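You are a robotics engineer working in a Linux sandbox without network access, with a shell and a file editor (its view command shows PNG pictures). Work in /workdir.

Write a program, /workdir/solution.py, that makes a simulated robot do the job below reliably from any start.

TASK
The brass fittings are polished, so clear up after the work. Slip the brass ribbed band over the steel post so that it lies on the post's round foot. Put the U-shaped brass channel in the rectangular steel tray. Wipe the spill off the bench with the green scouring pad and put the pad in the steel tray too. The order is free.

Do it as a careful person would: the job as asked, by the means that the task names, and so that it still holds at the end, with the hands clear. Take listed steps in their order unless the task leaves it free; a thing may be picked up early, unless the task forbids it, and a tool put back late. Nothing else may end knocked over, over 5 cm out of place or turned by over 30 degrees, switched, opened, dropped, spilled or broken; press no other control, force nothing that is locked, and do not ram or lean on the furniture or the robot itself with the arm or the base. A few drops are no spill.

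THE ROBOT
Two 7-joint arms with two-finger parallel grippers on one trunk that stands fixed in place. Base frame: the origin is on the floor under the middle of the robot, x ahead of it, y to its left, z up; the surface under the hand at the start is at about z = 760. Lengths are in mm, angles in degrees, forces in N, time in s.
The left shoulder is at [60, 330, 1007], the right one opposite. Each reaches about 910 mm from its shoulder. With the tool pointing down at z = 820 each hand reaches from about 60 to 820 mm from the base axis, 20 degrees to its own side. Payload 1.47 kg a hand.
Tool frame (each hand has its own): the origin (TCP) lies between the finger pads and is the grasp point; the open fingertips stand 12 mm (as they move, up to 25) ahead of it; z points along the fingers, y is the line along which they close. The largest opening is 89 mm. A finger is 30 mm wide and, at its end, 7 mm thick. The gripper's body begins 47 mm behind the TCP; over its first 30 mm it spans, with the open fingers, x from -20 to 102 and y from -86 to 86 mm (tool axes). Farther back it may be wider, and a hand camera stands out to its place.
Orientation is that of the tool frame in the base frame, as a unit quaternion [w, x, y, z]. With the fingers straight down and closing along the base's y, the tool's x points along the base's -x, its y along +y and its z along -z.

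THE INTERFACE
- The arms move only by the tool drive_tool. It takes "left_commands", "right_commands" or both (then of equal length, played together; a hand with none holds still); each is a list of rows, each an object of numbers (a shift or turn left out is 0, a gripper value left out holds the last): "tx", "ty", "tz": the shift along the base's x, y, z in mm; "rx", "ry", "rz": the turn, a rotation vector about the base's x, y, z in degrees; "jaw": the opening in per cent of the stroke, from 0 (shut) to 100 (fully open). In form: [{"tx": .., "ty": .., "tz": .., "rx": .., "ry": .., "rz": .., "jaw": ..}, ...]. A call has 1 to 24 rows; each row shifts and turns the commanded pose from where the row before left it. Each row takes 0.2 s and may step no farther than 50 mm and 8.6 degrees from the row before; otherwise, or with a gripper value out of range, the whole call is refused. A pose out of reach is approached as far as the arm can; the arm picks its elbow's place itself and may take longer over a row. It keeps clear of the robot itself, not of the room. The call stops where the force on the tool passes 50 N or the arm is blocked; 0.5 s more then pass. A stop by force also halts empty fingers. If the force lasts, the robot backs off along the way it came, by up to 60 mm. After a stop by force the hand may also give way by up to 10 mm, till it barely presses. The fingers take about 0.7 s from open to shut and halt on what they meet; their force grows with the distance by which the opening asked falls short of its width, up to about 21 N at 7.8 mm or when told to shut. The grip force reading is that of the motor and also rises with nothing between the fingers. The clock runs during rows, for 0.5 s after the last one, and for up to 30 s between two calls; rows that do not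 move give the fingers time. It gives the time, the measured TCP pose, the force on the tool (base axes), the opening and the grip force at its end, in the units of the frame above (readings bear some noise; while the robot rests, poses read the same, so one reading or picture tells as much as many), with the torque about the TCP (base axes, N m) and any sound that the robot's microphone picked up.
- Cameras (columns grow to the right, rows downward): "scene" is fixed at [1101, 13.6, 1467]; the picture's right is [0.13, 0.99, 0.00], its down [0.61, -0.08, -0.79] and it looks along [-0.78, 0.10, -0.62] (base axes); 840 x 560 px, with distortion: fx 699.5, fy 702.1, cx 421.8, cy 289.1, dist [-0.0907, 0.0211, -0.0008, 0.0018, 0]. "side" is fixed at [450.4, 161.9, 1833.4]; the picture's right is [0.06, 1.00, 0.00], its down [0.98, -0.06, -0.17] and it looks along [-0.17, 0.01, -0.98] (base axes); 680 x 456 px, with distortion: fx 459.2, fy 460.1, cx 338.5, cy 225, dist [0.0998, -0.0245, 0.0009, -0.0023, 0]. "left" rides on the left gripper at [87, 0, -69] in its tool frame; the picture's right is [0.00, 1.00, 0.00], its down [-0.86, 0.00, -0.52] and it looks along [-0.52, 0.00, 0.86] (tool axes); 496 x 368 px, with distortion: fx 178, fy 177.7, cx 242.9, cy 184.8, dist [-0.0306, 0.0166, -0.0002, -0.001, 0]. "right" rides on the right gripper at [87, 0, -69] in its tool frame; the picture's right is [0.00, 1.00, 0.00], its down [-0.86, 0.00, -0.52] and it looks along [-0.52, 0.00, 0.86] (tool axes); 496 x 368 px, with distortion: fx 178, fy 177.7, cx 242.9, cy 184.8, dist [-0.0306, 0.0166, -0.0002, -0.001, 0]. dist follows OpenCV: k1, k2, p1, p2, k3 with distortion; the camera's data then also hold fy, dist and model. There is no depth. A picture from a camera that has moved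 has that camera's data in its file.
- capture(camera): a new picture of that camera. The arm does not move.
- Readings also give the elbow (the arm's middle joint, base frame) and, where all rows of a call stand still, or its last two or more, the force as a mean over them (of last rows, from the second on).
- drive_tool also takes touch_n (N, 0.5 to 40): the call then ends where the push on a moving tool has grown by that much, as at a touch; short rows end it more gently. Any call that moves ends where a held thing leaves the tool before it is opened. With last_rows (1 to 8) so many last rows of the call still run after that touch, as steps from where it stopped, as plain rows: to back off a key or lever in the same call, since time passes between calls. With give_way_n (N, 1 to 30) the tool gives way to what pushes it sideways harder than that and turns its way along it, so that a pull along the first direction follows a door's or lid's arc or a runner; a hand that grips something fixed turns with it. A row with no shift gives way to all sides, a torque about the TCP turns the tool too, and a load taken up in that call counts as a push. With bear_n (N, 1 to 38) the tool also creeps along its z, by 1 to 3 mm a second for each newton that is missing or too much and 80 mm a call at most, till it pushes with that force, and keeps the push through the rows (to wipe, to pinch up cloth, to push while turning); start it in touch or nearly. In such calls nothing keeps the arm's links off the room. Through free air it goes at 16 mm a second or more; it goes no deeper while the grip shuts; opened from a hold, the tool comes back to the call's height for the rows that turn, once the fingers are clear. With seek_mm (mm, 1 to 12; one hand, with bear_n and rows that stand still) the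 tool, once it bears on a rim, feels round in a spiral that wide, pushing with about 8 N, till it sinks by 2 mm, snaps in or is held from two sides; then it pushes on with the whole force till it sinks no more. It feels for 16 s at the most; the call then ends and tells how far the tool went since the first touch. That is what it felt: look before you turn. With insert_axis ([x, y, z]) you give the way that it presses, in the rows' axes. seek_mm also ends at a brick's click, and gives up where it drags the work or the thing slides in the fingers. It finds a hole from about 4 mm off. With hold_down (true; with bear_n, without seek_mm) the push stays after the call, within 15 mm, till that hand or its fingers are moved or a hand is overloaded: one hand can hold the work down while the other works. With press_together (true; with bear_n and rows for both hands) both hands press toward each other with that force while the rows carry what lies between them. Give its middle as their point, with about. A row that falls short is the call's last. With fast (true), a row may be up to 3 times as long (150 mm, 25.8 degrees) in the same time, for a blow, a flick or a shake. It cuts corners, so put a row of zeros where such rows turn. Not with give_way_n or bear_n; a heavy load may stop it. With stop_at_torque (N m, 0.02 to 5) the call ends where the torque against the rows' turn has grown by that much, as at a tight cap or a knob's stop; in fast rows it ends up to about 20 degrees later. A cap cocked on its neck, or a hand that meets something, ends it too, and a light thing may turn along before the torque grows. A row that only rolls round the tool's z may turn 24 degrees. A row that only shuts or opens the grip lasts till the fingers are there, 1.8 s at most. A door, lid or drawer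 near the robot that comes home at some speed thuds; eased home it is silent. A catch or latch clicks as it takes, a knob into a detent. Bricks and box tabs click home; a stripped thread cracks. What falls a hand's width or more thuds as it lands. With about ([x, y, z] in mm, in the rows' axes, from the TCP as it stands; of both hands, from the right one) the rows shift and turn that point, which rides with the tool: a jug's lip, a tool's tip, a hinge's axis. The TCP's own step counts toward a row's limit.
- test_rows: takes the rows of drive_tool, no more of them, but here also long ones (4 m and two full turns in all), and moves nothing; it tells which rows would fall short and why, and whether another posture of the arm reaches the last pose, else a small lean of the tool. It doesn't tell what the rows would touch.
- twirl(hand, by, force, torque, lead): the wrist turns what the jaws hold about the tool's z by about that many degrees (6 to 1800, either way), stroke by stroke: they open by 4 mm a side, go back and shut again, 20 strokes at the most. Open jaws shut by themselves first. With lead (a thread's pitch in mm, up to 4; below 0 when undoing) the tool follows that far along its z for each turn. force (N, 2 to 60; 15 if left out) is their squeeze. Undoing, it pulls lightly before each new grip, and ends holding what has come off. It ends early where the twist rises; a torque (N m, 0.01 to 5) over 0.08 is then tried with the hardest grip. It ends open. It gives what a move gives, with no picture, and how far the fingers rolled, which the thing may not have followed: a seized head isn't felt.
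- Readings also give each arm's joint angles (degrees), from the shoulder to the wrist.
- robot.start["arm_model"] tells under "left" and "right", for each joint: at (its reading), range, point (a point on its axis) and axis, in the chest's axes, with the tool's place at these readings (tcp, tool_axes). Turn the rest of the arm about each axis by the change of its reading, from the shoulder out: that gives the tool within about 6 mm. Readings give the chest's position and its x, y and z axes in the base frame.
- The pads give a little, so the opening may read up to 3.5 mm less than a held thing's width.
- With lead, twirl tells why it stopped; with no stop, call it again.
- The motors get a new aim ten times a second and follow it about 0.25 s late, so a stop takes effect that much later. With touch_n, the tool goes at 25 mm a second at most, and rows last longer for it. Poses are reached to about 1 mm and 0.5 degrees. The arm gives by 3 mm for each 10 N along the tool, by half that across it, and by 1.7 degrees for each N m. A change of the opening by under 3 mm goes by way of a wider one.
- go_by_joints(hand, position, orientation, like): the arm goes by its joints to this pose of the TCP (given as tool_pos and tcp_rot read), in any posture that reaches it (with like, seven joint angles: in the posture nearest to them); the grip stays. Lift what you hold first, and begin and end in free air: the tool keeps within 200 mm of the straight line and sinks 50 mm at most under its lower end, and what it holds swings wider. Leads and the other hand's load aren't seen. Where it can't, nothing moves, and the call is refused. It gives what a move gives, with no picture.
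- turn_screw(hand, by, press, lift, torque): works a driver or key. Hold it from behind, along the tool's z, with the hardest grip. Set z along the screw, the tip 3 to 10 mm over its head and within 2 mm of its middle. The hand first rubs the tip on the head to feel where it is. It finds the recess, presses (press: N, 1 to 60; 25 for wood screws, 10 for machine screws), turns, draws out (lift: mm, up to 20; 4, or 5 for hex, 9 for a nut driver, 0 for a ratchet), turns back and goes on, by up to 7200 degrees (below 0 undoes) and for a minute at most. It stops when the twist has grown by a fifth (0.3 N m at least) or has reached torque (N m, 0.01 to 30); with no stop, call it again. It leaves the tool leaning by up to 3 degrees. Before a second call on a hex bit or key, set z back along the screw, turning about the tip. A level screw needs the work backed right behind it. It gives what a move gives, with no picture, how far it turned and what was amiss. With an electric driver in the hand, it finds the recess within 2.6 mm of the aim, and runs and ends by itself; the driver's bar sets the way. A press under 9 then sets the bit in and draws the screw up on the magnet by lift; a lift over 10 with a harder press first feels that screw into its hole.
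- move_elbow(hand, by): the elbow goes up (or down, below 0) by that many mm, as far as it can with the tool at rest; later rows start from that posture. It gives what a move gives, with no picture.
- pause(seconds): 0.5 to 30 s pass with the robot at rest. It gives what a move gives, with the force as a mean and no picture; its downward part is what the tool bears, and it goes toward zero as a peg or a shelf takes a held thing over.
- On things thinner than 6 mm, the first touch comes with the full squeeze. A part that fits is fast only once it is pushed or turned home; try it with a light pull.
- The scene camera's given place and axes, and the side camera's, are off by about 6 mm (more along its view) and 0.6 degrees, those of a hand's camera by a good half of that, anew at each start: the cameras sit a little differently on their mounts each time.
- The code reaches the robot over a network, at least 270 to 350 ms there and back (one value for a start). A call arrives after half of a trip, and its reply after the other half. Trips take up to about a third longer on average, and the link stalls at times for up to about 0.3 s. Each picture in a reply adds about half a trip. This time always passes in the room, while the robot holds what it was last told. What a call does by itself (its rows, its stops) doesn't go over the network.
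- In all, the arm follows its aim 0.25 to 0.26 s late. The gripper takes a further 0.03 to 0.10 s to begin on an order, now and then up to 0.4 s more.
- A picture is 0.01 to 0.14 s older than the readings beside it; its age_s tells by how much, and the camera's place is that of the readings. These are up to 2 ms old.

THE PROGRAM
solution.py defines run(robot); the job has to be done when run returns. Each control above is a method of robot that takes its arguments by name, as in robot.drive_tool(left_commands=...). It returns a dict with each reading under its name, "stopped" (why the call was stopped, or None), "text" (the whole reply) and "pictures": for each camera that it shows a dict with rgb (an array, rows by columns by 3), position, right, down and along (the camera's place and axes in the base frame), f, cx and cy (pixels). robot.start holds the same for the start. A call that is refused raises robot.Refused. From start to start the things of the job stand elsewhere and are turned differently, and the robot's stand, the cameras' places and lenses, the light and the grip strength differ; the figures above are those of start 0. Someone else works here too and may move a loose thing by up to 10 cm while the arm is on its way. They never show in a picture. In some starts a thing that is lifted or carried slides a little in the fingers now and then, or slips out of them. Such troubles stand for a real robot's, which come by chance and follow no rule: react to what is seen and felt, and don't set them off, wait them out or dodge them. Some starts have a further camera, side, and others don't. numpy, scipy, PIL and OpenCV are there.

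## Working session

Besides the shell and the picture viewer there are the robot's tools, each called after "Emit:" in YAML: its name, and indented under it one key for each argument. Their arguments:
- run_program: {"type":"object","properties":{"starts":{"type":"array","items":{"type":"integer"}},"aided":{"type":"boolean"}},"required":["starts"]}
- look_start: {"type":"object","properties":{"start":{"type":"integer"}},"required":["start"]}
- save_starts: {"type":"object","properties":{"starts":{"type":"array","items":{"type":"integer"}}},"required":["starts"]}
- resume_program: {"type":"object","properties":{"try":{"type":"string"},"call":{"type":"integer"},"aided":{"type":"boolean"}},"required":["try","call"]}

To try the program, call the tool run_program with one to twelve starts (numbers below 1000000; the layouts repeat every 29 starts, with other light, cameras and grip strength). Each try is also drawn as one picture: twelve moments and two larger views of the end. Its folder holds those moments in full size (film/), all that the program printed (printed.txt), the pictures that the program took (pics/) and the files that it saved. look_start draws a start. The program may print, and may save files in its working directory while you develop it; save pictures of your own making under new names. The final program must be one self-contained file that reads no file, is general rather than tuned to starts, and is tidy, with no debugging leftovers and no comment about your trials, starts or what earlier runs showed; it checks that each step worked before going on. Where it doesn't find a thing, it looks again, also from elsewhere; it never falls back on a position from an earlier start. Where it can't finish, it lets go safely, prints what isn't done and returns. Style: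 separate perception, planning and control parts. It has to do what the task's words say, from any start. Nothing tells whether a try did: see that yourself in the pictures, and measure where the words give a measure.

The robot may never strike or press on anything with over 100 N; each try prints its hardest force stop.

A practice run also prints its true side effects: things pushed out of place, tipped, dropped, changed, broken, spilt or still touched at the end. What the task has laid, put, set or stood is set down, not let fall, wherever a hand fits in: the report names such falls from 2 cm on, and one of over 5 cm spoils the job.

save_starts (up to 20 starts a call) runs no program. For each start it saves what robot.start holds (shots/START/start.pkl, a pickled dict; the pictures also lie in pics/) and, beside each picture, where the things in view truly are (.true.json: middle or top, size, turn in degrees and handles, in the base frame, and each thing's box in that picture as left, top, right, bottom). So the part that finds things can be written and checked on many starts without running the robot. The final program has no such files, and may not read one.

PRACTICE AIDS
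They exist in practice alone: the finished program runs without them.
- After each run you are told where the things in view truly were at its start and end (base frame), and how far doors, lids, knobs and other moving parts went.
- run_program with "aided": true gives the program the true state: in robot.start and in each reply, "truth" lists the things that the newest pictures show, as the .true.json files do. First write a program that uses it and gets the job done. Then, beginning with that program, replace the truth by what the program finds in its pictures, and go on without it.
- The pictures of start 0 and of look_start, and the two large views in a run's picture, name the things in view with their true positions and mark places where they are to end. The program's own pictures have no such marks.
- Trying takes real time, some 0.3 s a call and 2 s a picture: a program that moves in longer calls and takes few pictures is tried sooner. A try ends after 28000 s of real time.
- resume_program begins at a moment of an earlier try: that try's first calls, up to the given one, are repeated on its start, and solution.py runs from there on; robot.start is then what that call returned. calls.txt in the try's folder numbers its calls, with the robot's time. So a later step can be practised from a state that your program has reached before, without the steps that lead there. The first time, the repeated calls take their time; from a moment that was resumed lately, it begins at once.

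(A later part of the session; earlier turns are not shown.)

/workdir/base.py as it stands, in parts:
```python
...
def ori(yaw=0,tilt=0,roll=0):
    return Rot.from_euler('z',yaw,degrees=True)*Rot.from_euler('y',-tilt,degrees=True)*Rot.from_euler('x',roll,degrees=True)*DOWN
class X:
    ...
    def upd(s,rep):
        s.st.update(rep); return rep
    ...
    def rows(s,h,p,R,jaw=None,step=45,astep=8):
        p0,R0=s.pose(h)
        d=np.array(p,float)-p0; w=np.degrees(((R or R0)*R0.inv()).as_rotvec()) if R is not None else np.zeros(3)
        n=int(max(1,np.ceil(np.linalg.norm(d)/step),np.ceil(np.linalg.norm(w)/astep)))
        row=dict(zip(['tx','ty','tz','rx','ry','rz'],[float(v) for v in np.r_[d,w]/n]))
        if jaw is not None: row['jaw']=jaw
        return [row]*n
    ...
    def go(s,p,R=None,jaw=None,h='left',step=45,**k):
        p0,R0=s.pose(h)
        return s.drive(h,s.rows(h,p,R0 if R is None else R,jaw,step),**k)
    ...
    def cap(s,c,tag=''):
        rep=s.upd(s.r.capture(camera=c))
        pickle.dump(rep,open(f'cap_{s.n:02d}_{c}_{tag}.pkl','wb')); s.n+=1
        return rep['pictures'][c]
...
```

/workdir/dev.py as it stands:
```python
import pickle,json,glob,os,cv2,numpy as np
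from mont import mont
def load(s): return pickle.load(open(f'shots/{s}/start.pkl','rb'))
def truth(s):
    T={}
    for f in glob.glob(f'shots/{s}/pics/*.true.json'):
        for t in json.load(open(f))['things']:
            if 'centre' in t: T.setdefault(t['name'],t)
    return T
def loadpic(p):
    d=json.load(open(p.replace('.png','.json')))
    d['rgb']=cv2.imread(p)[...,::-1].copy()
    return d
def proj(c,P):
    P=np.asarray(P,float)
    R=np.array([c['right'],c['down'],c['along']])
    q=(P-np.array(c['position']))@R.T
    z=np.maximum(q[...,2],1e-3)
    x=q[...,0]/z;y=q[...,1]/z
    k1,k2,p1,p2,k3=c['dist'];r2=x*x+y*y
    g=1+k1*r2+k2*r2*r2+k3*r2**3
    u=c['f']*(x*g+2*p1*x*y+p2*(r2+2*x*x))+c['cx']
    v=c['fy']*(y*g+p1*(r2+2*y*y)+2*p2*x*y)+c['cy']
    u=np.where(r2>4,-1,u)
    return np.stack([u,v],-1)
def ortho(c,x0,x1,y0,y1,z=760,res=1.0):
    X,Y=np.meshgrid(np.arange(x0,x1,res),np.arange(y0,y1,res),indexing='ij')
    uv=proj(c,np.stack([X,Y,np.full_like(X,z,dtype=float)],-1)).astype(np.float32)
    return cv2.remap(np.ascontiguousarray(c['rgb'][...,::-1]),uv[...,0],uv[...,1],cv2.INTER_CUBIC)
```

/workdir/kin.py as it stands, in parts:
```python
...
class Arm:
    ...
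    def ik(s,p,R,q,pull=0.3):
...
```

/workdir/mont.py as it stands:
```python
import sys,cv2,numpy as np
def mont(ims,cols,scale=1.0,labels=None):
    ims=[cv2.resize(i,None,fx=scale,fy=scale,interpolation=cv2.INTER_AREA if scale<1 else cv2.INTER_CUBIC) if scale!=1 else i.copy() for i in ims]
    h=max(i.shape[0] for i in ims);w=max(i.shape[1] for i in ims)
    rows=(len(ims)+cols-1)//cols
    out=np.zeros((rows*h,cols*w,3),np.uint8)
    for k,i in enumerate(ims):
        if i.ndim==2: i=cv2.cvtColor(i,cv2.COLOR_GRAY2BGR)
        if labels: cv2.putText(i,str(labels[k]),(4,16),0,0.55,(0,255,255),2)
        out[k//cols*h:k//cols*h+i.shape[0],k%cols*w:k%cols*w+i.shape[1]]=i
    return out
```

View /workdir/viz/a.png

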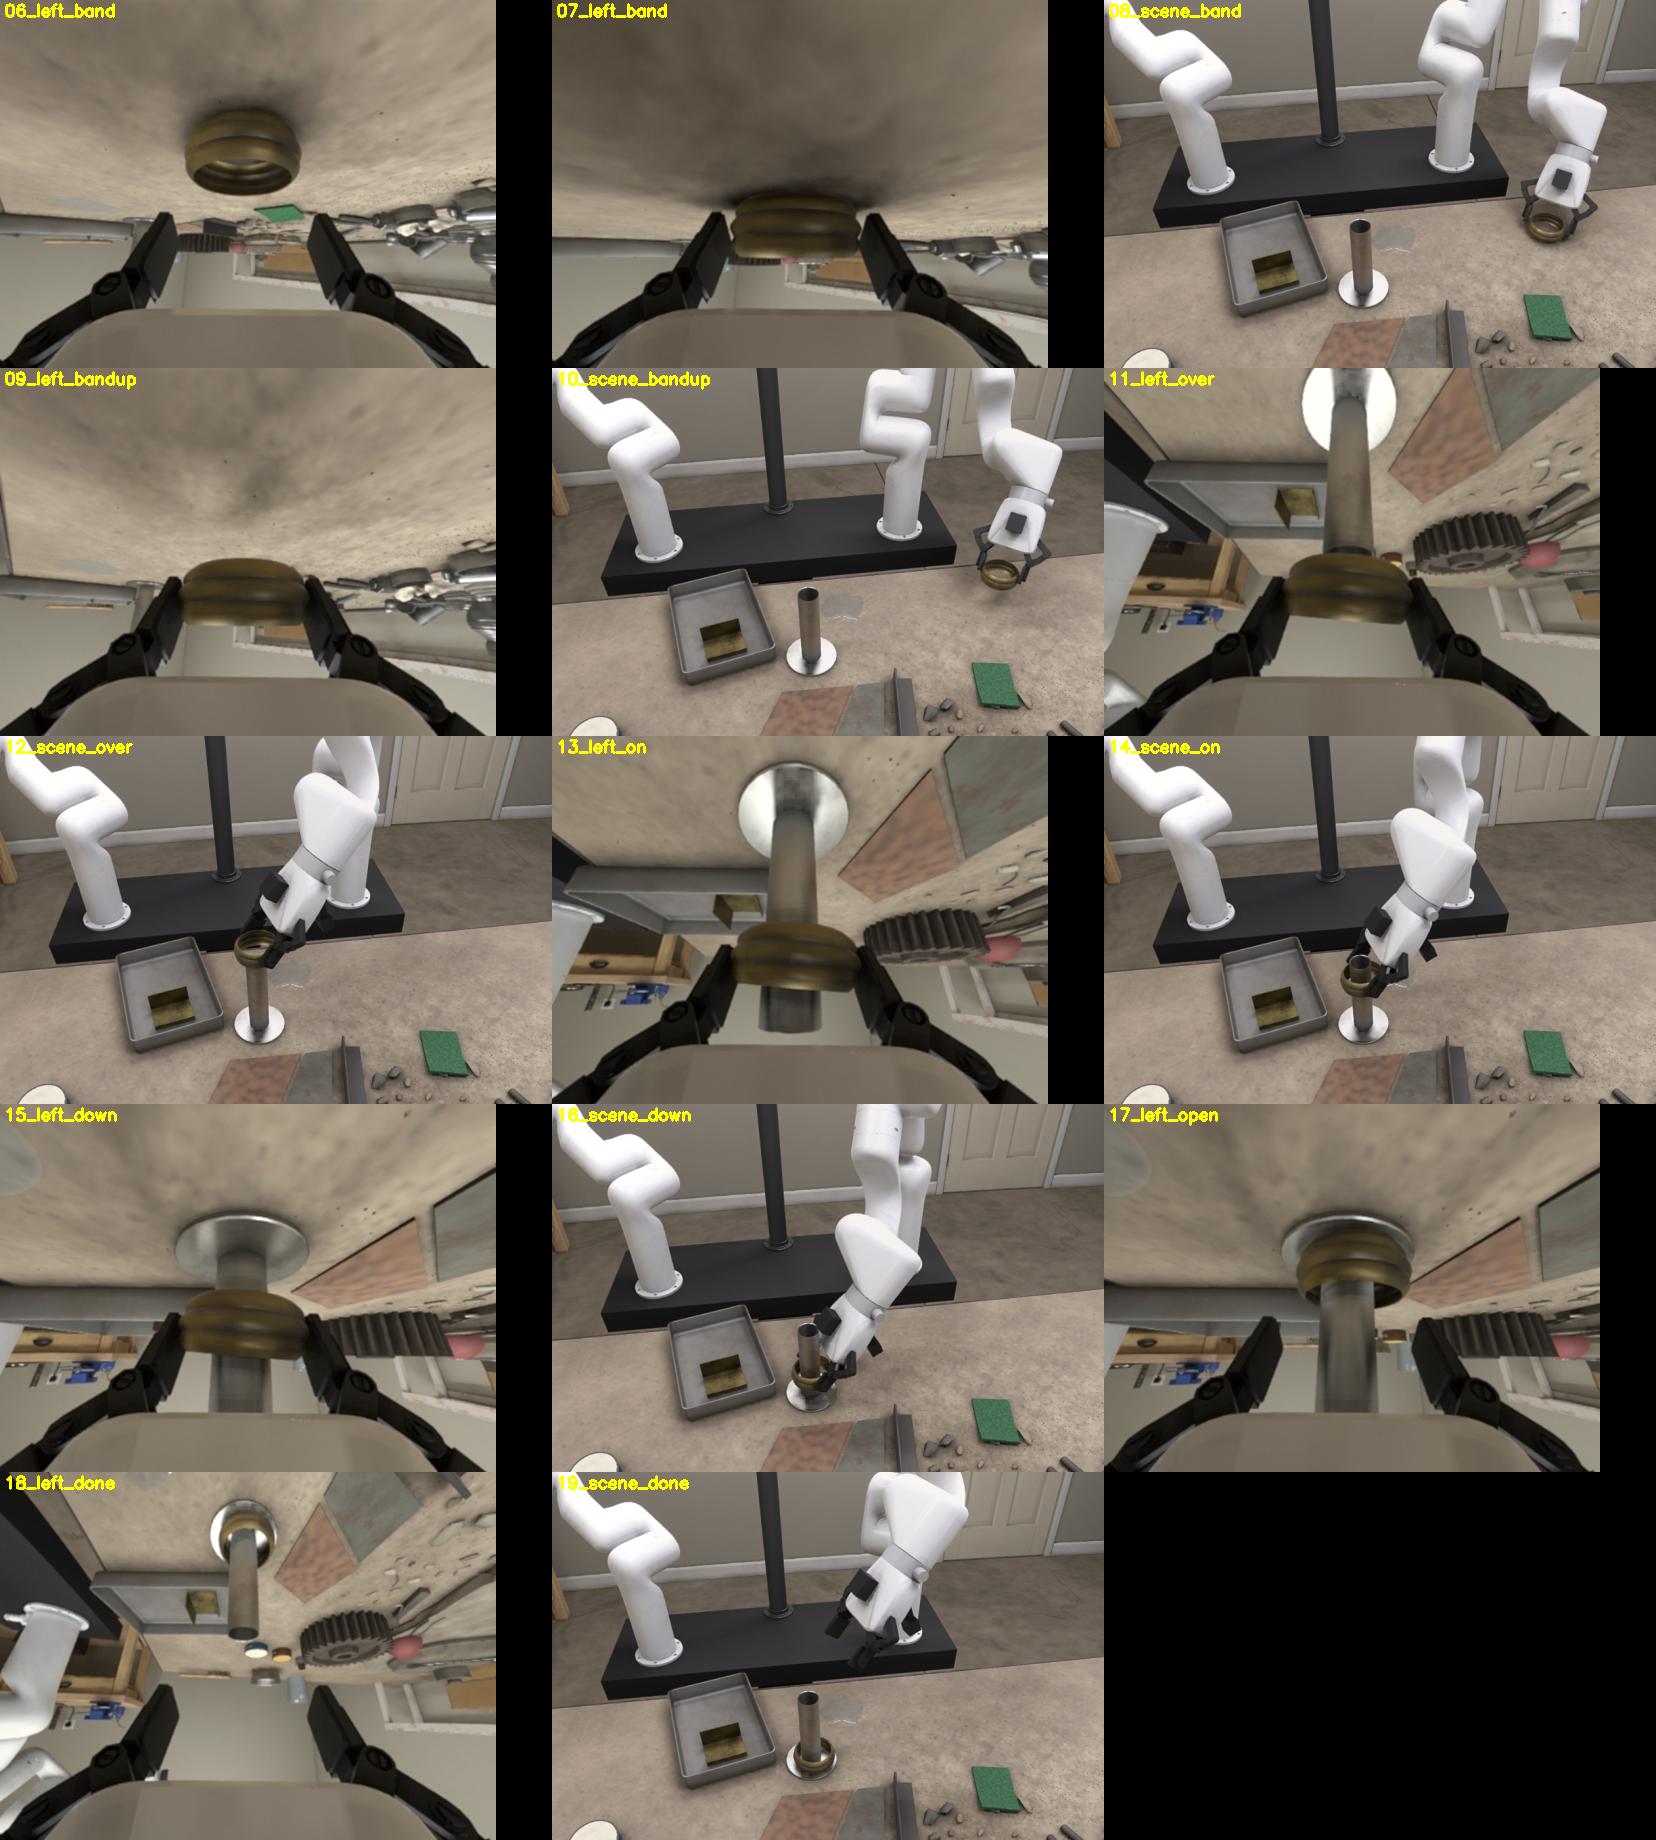

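```bash
cd /workdir; sed -n 30,50p runs/003_start0/calls.txt | tr '\n' ';'; cat > base2.py <<'E'
import sys; sys.path.insert(0,'/workdir')
from base import *
from kin import Arm
np.set_printoptions(precision=1,suppress=True,linewidth=150)
def quat(R):
    q=R.as_quat(); return [float(q[3]),*map(float,q[:3])]
def fw(yaw): return np.array([np.cos(np.radians(yaw)),np.sin(np.radians(yaw))])
class Y(X):
    def __init__(s,robot):
        super().__init__(robot)
        s.arm=Arm(pickle.load(open('/workdir/shots/0/start.pkl','rb')),'left')
        if 'left_tool_pos' not in s.st: s.upd(robot.pause(seconds=0.5))
        s.cmd={h:X.pose(s,h) for h in('left','right')}
    def joints(s,p,R,seed=(0,0,0,80,0,80,90)):
        q,e=s.arm.ik(np.array(p,float),R.as_matrix(),seed)
        rep=s.upd(s.r.go_by_joints(hand='left',position=[float(v) for v in p],orientation=quat(R),like=[float(v) for v in q]))
        s.cmd['left']=(np.array(p,float),R)
        s.show('left',rep)
    def pose(s,h='left'): return s.cmd[h]
    def meas(s,h='left'): return X.pose(s,h)
    def show(s,h,rep):
        p,R=s.meas(h)
        e=(p-s.cmd[h][0],np.degrees((R*s.cmd[h][1].inv()).as_rotvec()))
        extra=[l[:110] for l in rep['text'].split('\n') if not l.startswith(('left_','right_','chest','time','left joints','right joints'))]
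        print(rep['time'],p,e[0],e[1],'F',rep[h+'_wrist_force'],'op',rep[h+'_opening'],rep[h+'_grasp_force'],*([np.round(rep[h+'_joint angles']).astype(int)] if getattr(s,'J',0) else []),extra or '')
    def drive(s,h,rows,**k):
        for i in range(0,len(rows),24):
            rr=rows[i:i+24]
            rep=s.upd(s.r.drive_tool(**{h+'_commands':rr},**k))
            p,R=s.cmd[h]
            for r in rr:
                p=p+[r.get(a,0) for a in('tx','ty','tz')];R=Rot.from_rotvec([r.get(a,0) for a in('rx','ry','rz')],degrees=True)*R
            m,M=s.meas(h)
            if rep['stopped']:
                d=p-s.cmd[h][0];n=np.linalg.norm(d)
                if n>0: p=s.cmd[h][0]+d*np.dot(m-s.cmd[h][0],d)/n/n
                if (M*R.inv()).magnitude()>0.03:R=M
            if 'bear_n' in k: p=np.array([p[0],p[1],m[2]])
            s.cmd[h]=(p,R)
            if rep['stopped']: break
        s.show(h,rep); return rep
    def rel(s,d,n=1,**k):
        return s.drive('left',[dict(tx=float(d[0]/n),ty=float(d[1]/n),tz=float(d[2]/n))]*n,**k)
E
cat > solution.py <<'E'
import sys; sys.path.insert(0,'/workdir')
from base2 import *
def run(robot):
    x=Y(robot)
    p=np.array([500,40.]);f=fw(-75);g=fw(15)
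    def D(tag): m=x.meas()[0]; print('   ',tag,'D',round(float((p-m[:2])@f),1),'side',round(float((p-m[:2])@g),1),'z',m[2])
    R=ori(-75,38)
    x.go([*(p-3*f),900],R)
    for tag,d in (('back',-f),('fwd',f),('l',g),('r',-g)):
        x.rel([*(25*d),0],12,touch_n=2);D(tag)
        x.go([*(p-3*f),900],R)
    for T in (42,45):
        R=ori(-75,T)
        x.go([*(p-12*f),850],R)
        x.go([*(p-12*f),810],R,step=5,touch_n=3);D('down')
        x.rel([*(20*f),0],10,touch_n=2);D('box')
        x.go([*(p-12*f),x.cmd['left'][0][2]],R)
        x.go([*(p-12*f),780],R,step=4,touch_n=3);D('foot')
        x.cap('scene',str(T));x.cap('left',str(T))
        x.go([*(p-12*f),850],R)
    x.go([*(p-12*f),980],R)
    for T in (52,):
        R=ori(-75,T)
        x.go([420,250,980],R)
        x.go([420,250,830],R)
        x.go([420,250,780],R,step=4,touch_n=3)
        x.cap('scene',str(T))
E
```

```text
30 54.4 s drive_tool;31 55.9 s drive_tool;32 56.2 s capture;33 56.8 s capture;34 58.6 s drive_tool;35 62.2 s drive_tool;36 64.1 s drive_tool;37 64.5 s capture;38 65.0 s capture;39 68.6 s drive_tool;40 69.0 s capture;41 69.5 s capture;42 73.9 s drive_tool;43 74.2 s capture;44 74.8 s capture;45 76.2 s drive_tool;46 76.5 s capture;47 78.2 s drive_tool;48 79.8 s drive_tool;49 80.2 s capture;50 80.7 s capture;
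```

Emit:
resume_program:
  try: "003_start0"
  call: 39

```text
start 0: the program ran to its end; ended at 112 s after 30 calls; force stops 0; side effects: ribbed band is still touched; picture: runs/004_start0/film.png
truly, at the start (base frame, mm): brass ribbed band middle [399.0, 459.0, 775.0], turned 39.0 degrees; ring post top [500.0, 40.0, 766.0], turned -90.0 degrees; brass channel middle [393.0, 247.0, 780.0], turned 4.0 degrees; steel tray middle [397.0, -144.0, 780.0], turned 14.0 degrees; scouring pad middle [620.0, 369.0, 765.0]; steel tray top [397.0, -144.0, 764.0], turned -76.0 degrees; ring post middle [500.0, 40.0, 843.0], turned -90.0 degrees; rusty plate middle [646.0, 18.0, 761.0], turned -90.0 degrees; stone chip middle [659.0, 408.0, 765.0], turned -161.0 degrees; stone chip middle [658.0, 344.0, 763.0], turned -125.0 degrees; stone chip middle [648.0, 265.0, 767.0], turned -33.0 degrees; scrap plate middle [646.0, 108.0, 761.0], turned -90.0 degrees; stone chip middle [668.0, 282.0, 764.0], turned -17.0 degrees; stone chip middle [617.0, 617.0, 763.0], turned 69.0 degrees; stone chip middle [660.0, 230.0, 768.0], turned -59.0 degrees; stone chip middle [715.0, 365.0, 762.0], turned -72.0 degrees
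truly, at the end (base frame, mm): brass ribbed band middle [422.0, 240.0, 784.0], turned 6.0 degrees; ring post top [501.0, 40.0, 766.0], turned -90.0 degrees; brass channel middle [454.0, -132.0, 784.0], turned 104.0 degrees; steel tray middle [397.0, -144.0, 780.0], turned 14.0 degrees; scouring pad middle [620.0, 369.0, 765.0]; steel tray top [397.0, -144.0, 764.0], turned -76.0 degrees; ring post middle [501.0, 40.0, 843.0], turned -90.0 degrees; stone chip middle [648.0, 265.0, 767.0], turned -33.0 degrees; angle iron middle [649.0, 191.0, 777.0], turned 171.0 degrees; stone chip middle [660.0, 230.0, 768.0], turned -59.0 degrees; stone chip middle [668.0, 282.0, 764.0], turned -17.0 degrees; stone chip middle [658.0, 344.0, 763.0], turned -125.0 degrees; scrap plate middle [646.0, 108.0, 761.0], turned -90.0 degrees; stone chip middle [695.0, 259.0, 763.0], turned 16.0 degrees; stone chip middle [699.0, 227.0, 765.0], turned -80.0 degrees; stone chip middle [701.0, 308.0, 763.0], turned -40.0 degrees
 80.1 20.8 ['stopped in row 7 (left hand): the force on the tool changed by as much as was asked; the commanded pose now li']
    r D 3.7 side 9.4 z 898.8
81.1 [498.2  43.2 898. ] [-1.   0.3 -2. ] [-0.2  0.1  0. ] F [0.6, 0.8, -0.5] op 80.1 20.4 
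82.3 [495.8  52.2 850.2] [-1.1  0.6  0.2] [-0.4  0.1 -0.2] F [0.7, -0.7, -0.9] op 80.1 20.4 
84.8 [495.8  51.6 808.5] [-1.1  0.  -1.5] [-0.4  0.1 -0.2] F [0.4, 1.0, -0.7] op 80.1 20.7 
    down D 12.3 side 1.1 z 808.5
86.8 [497.1  45.  808.8] [-1.5 -0.4 -1.2] [-0.4  0.1 -0.2] F [-1.4, 1.1, -0.5] op 80.1 20.1 ['stopped in row 6 (left hand): the force on the tool changed by as much as was asked; the commanded pose now li']
    box D 5.6 side 1.5 z 808.8
87.9 [495.1  50.7 808.3] [-1.8 -0.9 -1.7] [-0.4  0.1 -0.3] F [0.3, -0.1, -0.3] op 80.1 21.0 
89.7 [495.2  50.9 798.7] [-1.7 -0.7  0. ] [-0.4  0.1 -0.3] F [0.3, 0.1, 1.0] op 78.9 18.0 ['stopped in row 5 (left hand): the force on the tool changed by as much as was asked; the commanded pose now li']
    foot D 11.8 side 1.8 z 798.7
92.1 [495.7  51.5 848.3] [-1.2 -0.1 -1.7] [-0.2  0.2 -0.2] F [0.8, 0.2, -0.4] op 78.9 18.3 
93.1 [496.5  51.9 849. ] [-0.4  0.3 -1. ] [-0.5 -0.1 -0.1] F [0.1, -0.2, -0.4] op 78.9 18.2 
95.6 [495.3  51.1 809.8] [-1.6 -0.5 -0.2] [-0.5 -0.1 -0.1] F [-0.2, -0.5, -0.7] op 78.9 18.1 
    down D 11.9 side 1.7 z 809.8
98.2 [498.4  39.2 809.5] [-1.7 -0.5 -0.5] [-0.3 -0.  -0.1] F [0.5, -0.7, -0.4] op 78.9 18.2 ['stopped in row 8 (left hand): the force on the tool changed by as much as was asked; the commanded pose now li']
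    box D -0.4 side 1.8 z 809.5
99.2 [494.9  52.  810. ] [-2.   0.4  0. ] [-0.4 -0.  -0.2] F [-0.1, 0.0, -0.5] op 78.9 18.6 
101.0 [496.2  52.2 798.9] [-0.7  0.6  0. ] [-0.3 -0.1 -0.2] F [0.6, 0.5, 0.6] op 78.9 18.3 ['stopped in row 5 (left hand): the force on the tool changed by as much as was asked; the commanded pose now li']
    foot D 12.8 side 0.5 z 798.9
103.4 [494.7  50.5 852.8] [-2.2 -1.1  2.8] [-0.4  0.1 -0.1] F [-0.5, 0.3, -0.9] op 78.9 18.0 
104.9 [493.6  54.7 980.6] [-3.3  3.1  0.6] [-0.4  0.1 -0.1] F [-0.2, 0.2, -0.4] op 78.9 17.9 
106.7 [419.8 250.6 978.1] [-0.2  0.6 -1.9] [-0.5  0.4 -0.4] F [0.3, -0.5, -0.5] op 78.9 18.2 
108.5 [418.5 250.4 829.8] [-1.5  0.4 -0.2] [-0.1 -0.2 -0.1] F [0.6, 0.6, -0.3] op 78.9 18.7 
111.7 [419.  249.8 795. ] [-1.  -0.2  0. ] [ 0.2 -0.  -0.1] F [-3.7, 2.5, 15.7] op 78.9 18.6 ['stopped in row 11 (left hand): the force on the tool changed by as much as was asked; the commanded pose now l']
```

```bash
cd /workdir; grep -A0 " D " runs/004_start0/printed.txt; python3 -c "
from dev import *
ims=[]
for f in sorted(glob.glob('runs/004*/cap_*.pkl')):
    c=list(pickle.load(open(f,'rb'))['pictures'].values())[0]
    im=c['rgb'][...,::-1]
    if im.shape[1]>500: im=cv2.resize(im[270:480,320:600],None,fx=2,fy=2,interpolation=cv2.INTER_CUBIC)
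    ims.append(im)
cv2.imwrite('viz/a.png',mont(ims,3))
"
```

```text
    back D 17.8 side -0.1 z 898.4
--
    fwd D -3.8 side -0.0 z 898.9
--
    l D 3.8 side -10.1 z 898.6
--
    r D 3.7 side 9.4 z 898.8
--
    down D 12.3 side 1.1 z 808.5
--
    box D 5.6 side 1.5 z 808.8
--
    foot D 11.8 side 1.8 z 798.7
--
    down D 11.9 side 1.7 z 809.8
--
    box D -0.4 side 1.8 z 809.5
--
    foot D 12.8 side 0.5 z 798.9
```

View /workdir/viz/a.png

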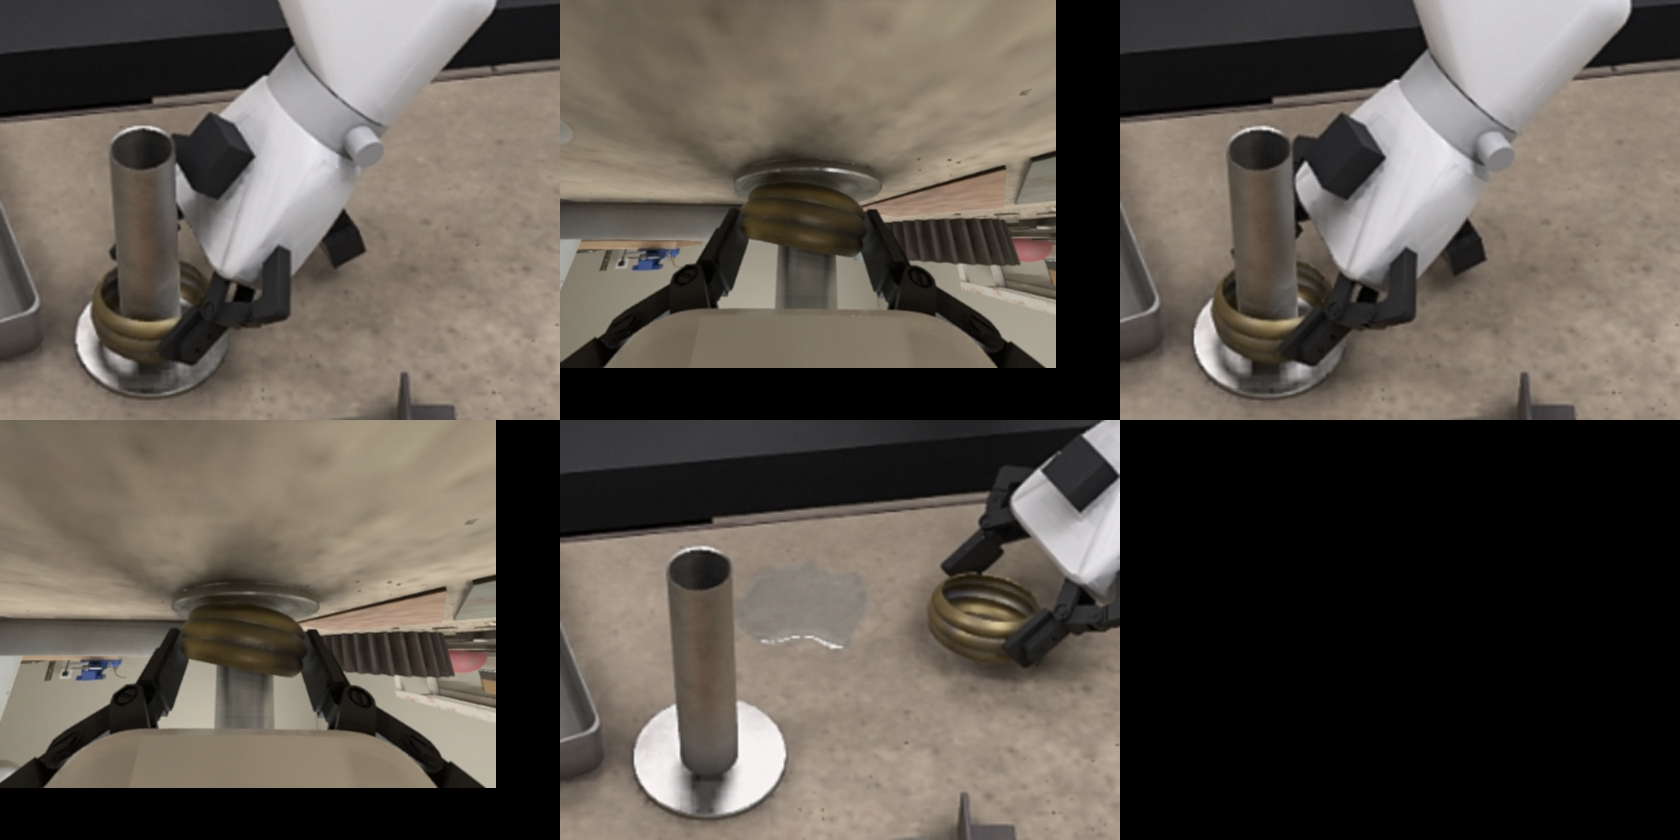

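```bash
cd /workdir; cat > solution.py <<'E'
import sys; sys.path.insert(0,'/workdir')
from base2 import *
def run(robot):
    x=Y(robot)
    yaw=-11.5-90
    u=fw(-11.5);c=np.array([620,369.])-12*u
    x.go([560,330,1020],ori(-60))
    R=ori(yaw)
    x.go([*c,860],R,jaw=50)
    x.go([*c,800],R)
    x.go([*c,775],R,step=4,touch_n=4)
    x.cap('left','touch');x.cap('scene','touch')
    x.drive('left',[{'tx':0}]*3+[{'jaw':0}]+[{'tx':0}]*3,bear_n=8)
    x.cap('left','shut');x.cap('scene','shut')
    x.rel([0,0,80],8)
    x.cap('left','up');x.cap('scene','up')
    x.go([370,200,850],R)
    x.go([370,200,810],R)
    x.go([370,200,775],R,step=4,touch_n=4)
    x.cap('left','dn');x.cap('scene','dn')
    x.rel([0,-100,0],10,bear_n=8)
    x.cap('left','w');x.cap('scene','w')
    x.rel([0,0,100],4)
    x.go([370,250,900],R)
    x.cap('left','after');x.cap('scene','after')
E
cat > caps2.py <<'E'
import sys
from dev import *
run=sys.argv[1]; pats=sys.argv[2].split(',') if len(sys.argv)>2 else ['']
ims=[];lab=[];last=None
for f in sorted(glob.glob(f'runs/{run}*/cap_*.pkl')):
    c=list(pickle.load(open(f,'rb'))['pictures'].values())[0]
    im=c['rgb'][...,::-1]
    if im.shape[1]>500:
        uv=proj(c,last) if last is not None else (420,280)
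        im=cv2.resize(cv2.getRectSubPix(im.copy(),(200,150),(float(uv[0]),float(uv[1]))),(400,300),interpolation=cv2.INTER_CUBIC)
    else:
        last=np.array(c['position'])+108*np.array(c['along'])+39*np.array(c['down'])
        im=cv2.resize(im,(400,300),interpolation=cv2.INTER_AREA)
    if not any(p in os.path.basename(f) for p in pats): continue
    ims.append(im);lab.append(os.path.basename(f)[4:-4])
cv2.imwrite('viz/a.png',mont(ims,4,1,lab))
E
```

```text
(no output)
```

Emit:
resume_program:
  try: "003_start0"
  call: 48

```text
start 0: the program ran to its end; ended at 109 s after 24 calls; force stops 0; side effects: scourer is still touched; picture: runs/005_start0/film.png
truly, at the start (base frame, mm): brass ribbed band middle [399.0, 459.0, 775.0], turned 39.0 degrees; ring post top [500.0, 40.0, 766.0], turned -90.0 degrees; brass channel middle [393.0, 247.0, 780.0], turned 4.0 degrees; steel tray middle [397.0, -144.0, 780.0], turned 14.0 degrees; scouring pad middle [620.0, 369.0, 765.0]; steel tray top [397.0, -144.0, 764.0], turned -76.0 degrees; ring post middle [500.0, 40.0, 843.0], turned -90.0 degrees; rusty plate middle [646.0, 18.0, 761.0], turned -90.0 degrees; stone chip middle [659.0, 408.0, 765.0], turned -161.0 degrees; stone chip middle [658.0, 344.0, 763.0], turned -125.0 degrees; stone chip middle [648.0, 265.0, 767.0], turned -33.0 degrees; scrap plate middle [646.0, 108.0, 761.0], turned -90.0 degrees; stone chip middle [668.0, 282.0, 764.0], turned -17.0 degrees; stone chip middle [617.0, 617.0, 763.0], turned 69.0 degrees; stone chip middle [660.0, 230.0, 768.0], turned -59.0 degrees; stone chip middle [715.0, 365.0, 762.0], turned -72.0 degrees
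truly, at the end (base frame, mm): brass ribbed band middle [503.0, 45.0, 781.0], turned 4.0 degrees; ring post top [500.0, 40.0, 766.0], turned -90.0 degrees; brass channel middle [454.0, -132.0, 784.0], turned 104.0 degrees; steel tray middle [397.0, -144.0, 780.0], turned 14.0 degrees; scouring pad middle [372.0, 249.0, 861.0]; steel tray top [397.0, -144.0, 764.0], turned -76.0 degrees; ring post middle [500.0, 40.0, 843.0], turned -90.0 degrees; stone chip middle [648.0, 265.0, 767.0], turned -33.0 degrees; angle iron middle [649.0, 191.0, 777.0], turned 171.0 degrees; stone chip middle [660.0, 230.0, 768.0], turned -59.0 degrees; stone chip middle [668.0, 282.0, 764.0], turned -17.0 degrees; stone chip middle [658.0, 344.0, 763.0], turned -125.0 degrees; scrap plate middle [646.0, 108.0, 761.0], turned -90.0 degrees; stone chip middle [695.0, 259.0, 763.0], turned 16.0 degrees; stone chip middle [699.0, 227.0, 765.0], turned -80.0 degrees; stone chip middle [658.0, 410.0, 764.0], turned -168.0 degrees
79.9 [ 560.3  331.  1017.5] [ 0.3  1.  -2.5] [-0.5  0.  -0.3] F [0.7, 0.0, -1.2] op 88.8 0.1 
82.0 [608.  374.1 857.4] [-0.2  2.7 -2.6] [-0.3  0.7 -0.4] F [-0.1, -1.2, 0.5] op 44.8 0.0 
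83.2 [610.2 373.2 800.5] [2.  1.8 0.5] [-0.3  0.4 -0.2] F [0.6, 0.7, -0.3] op 44.8 0.0 
85.0 [610.2 371.6 790. ] [2.  0.2 0. ] [-0.3  0.4 -0.2] F [-0.5, 0.4, 1.8] op 44.4 0.0 ['stopped in row 5 (left hand): the force on the tool changed by as much as was asked; the commanded pose now li']
89.5 [613.4 371.7 791.9] [5.2 0.3 0. ] [-0.  -0.3 -0.1] F [0.9, -0.1, 8.5] op 11.1 21.0 
93.0 [609.7 371.1 866.6] [ 1.5 -0.3 -5.3] [-0.   0.4 -0.1] F [0.5, 0.1, -1.1] op 10.4 19.3 
96.6 [372.5 200.1 842.7] [ 2.5  0.1 -7.3] [-0.   0.4 -0.1] F [0.0, -0.6, -0.1] op 10.4 19.0 
97.7 [372.1 199.9 802.8] [ 2.1 -0.1 -7.2] [-0.   0.4 -0.1] F [-0.2, 0.3, 0.1] op 10.4 19.4 
99.5 [372.6 200.3 793.4] [2.6 0.3 0. ] [ 0.   0.3 -0.1] F [-0.3, -0.5, 2.3] op 10.7 19.2 ['stopped in row 5 (left hand): the force on the tool changed by as much as was asked; the commanded pose now li']
103.5 [372.5 101.2 792.3] [2.5 1.2 0. ] [0.  0.3 0.1] F [-0.2, 3.6, 9.2] op 10.7 20.2 
106.2 [371.5  99.7 891.1] [ 1.5 -0.3 -1.2] [-0.   0.4 -0.1] F [0.1, 0.1, -0.5] op 10.5 19.6 
107.9 [369.9 251.  896.6] [-0.1  1.  -3.4] [-0.1  0.2 -0.1] F [-0.1, -0.1, -0.2] op 10.5 20.0
```

```bash
cd /workdir; python3 caps2.py 005
```

```text
(no output)
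```

View /workdir/viz/a.png

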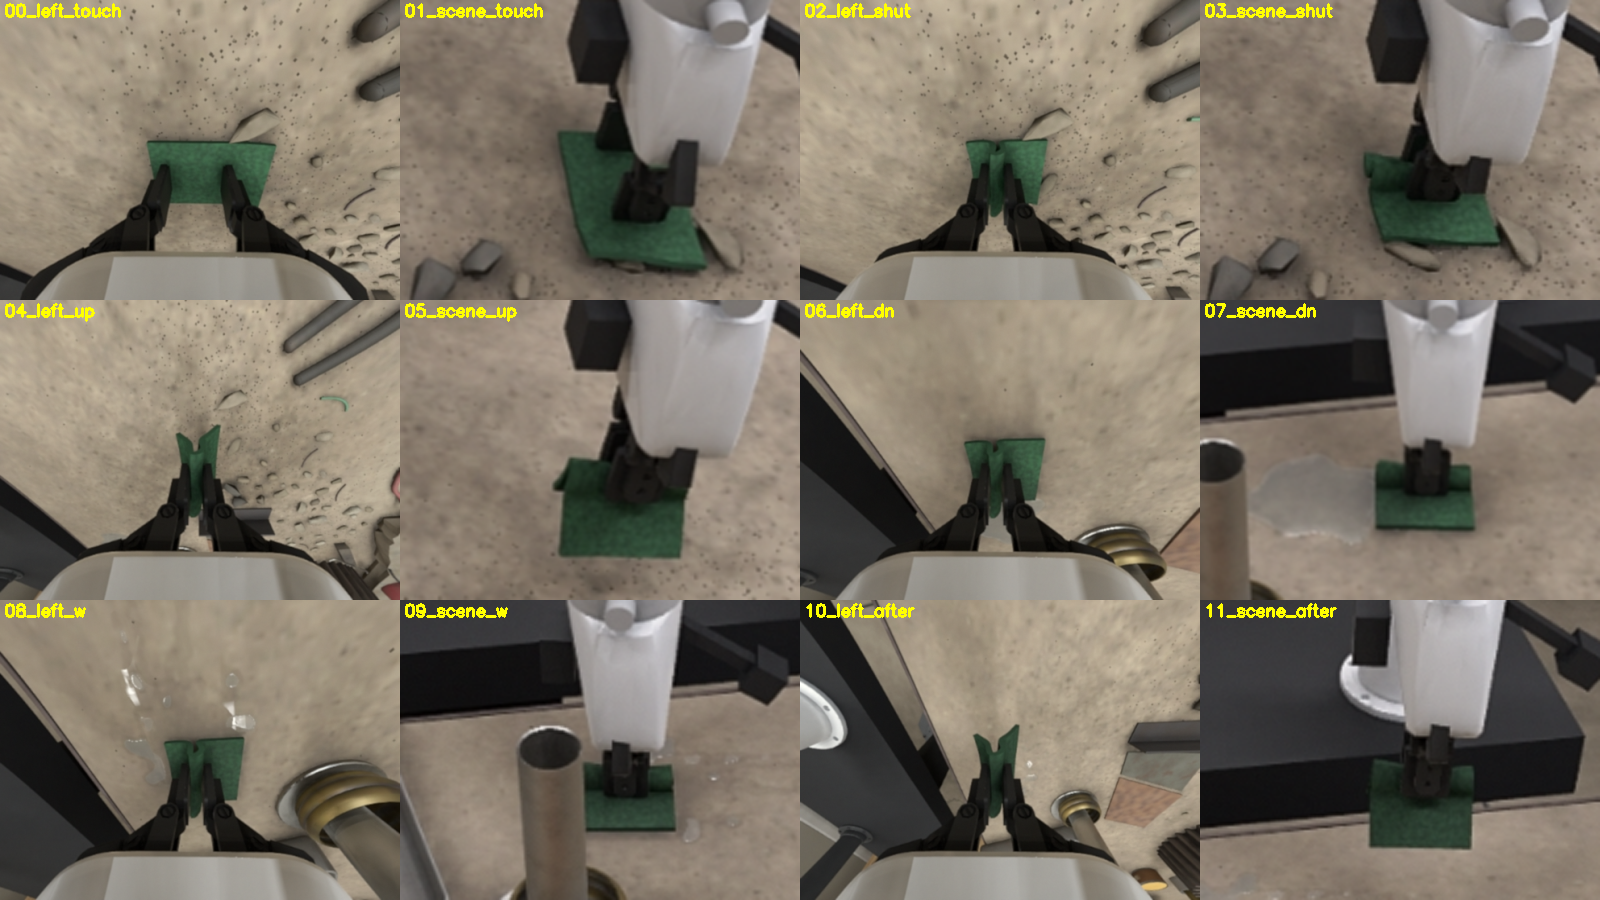

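```bash
cd /workdir; cat > solution.py <<'E'
import sys; sys.path.insert(0,'/workdir')
from base2 import *
def run(robot):
    x=Y(robot); x.J=1
    x.go([300,-680,1150],ori(-100),h='right')
    p=x.pose()[0]; x.go([p[0],p[1],1120])
    x.joints([480,520,1060],ori(-20)); x.cap('left','s1')
    x.go([450,330,1010],ori(-90)); x.cap('left','s2')
    x.go([450,-120,1060],ori(-150)); x.cap('left','s3')
    x.go([500,200,1030],ori(-190)); x.cap('left','s4')
    x.go([480,420,1010],ori(-180)); x.cap('left','s5')
    x.cap('scene','s5')
    T={}
    for f in [robot.start['truth'],x.st['truth']]:
        for t in f:
            if 'centre' in t: T[t['name']]=t
    P=np.array(T['ring post']['centre'])
    for n,tag in (('brass channel','chan'),('brass ribbed band','band'),('scouring pad','pad')):
        c=np.array(T[n]['centre']); z=880 if np.hypot(*(c-P)[:2])>170 else 975
        x.go([c[0],c[1],1000],ori(-90)); x.go([c[0],c[1],z]); x.cap('left',tag); x.go([c[0],c[1],1000])
    x.go([P[0]-140,P[1]+110,1000],ori(-90)); x.go([P[0]-140,P[1]+110,900]); x.cap('left','spill')
    x.cap('scene','end')
E
```

```text
(no output)
```

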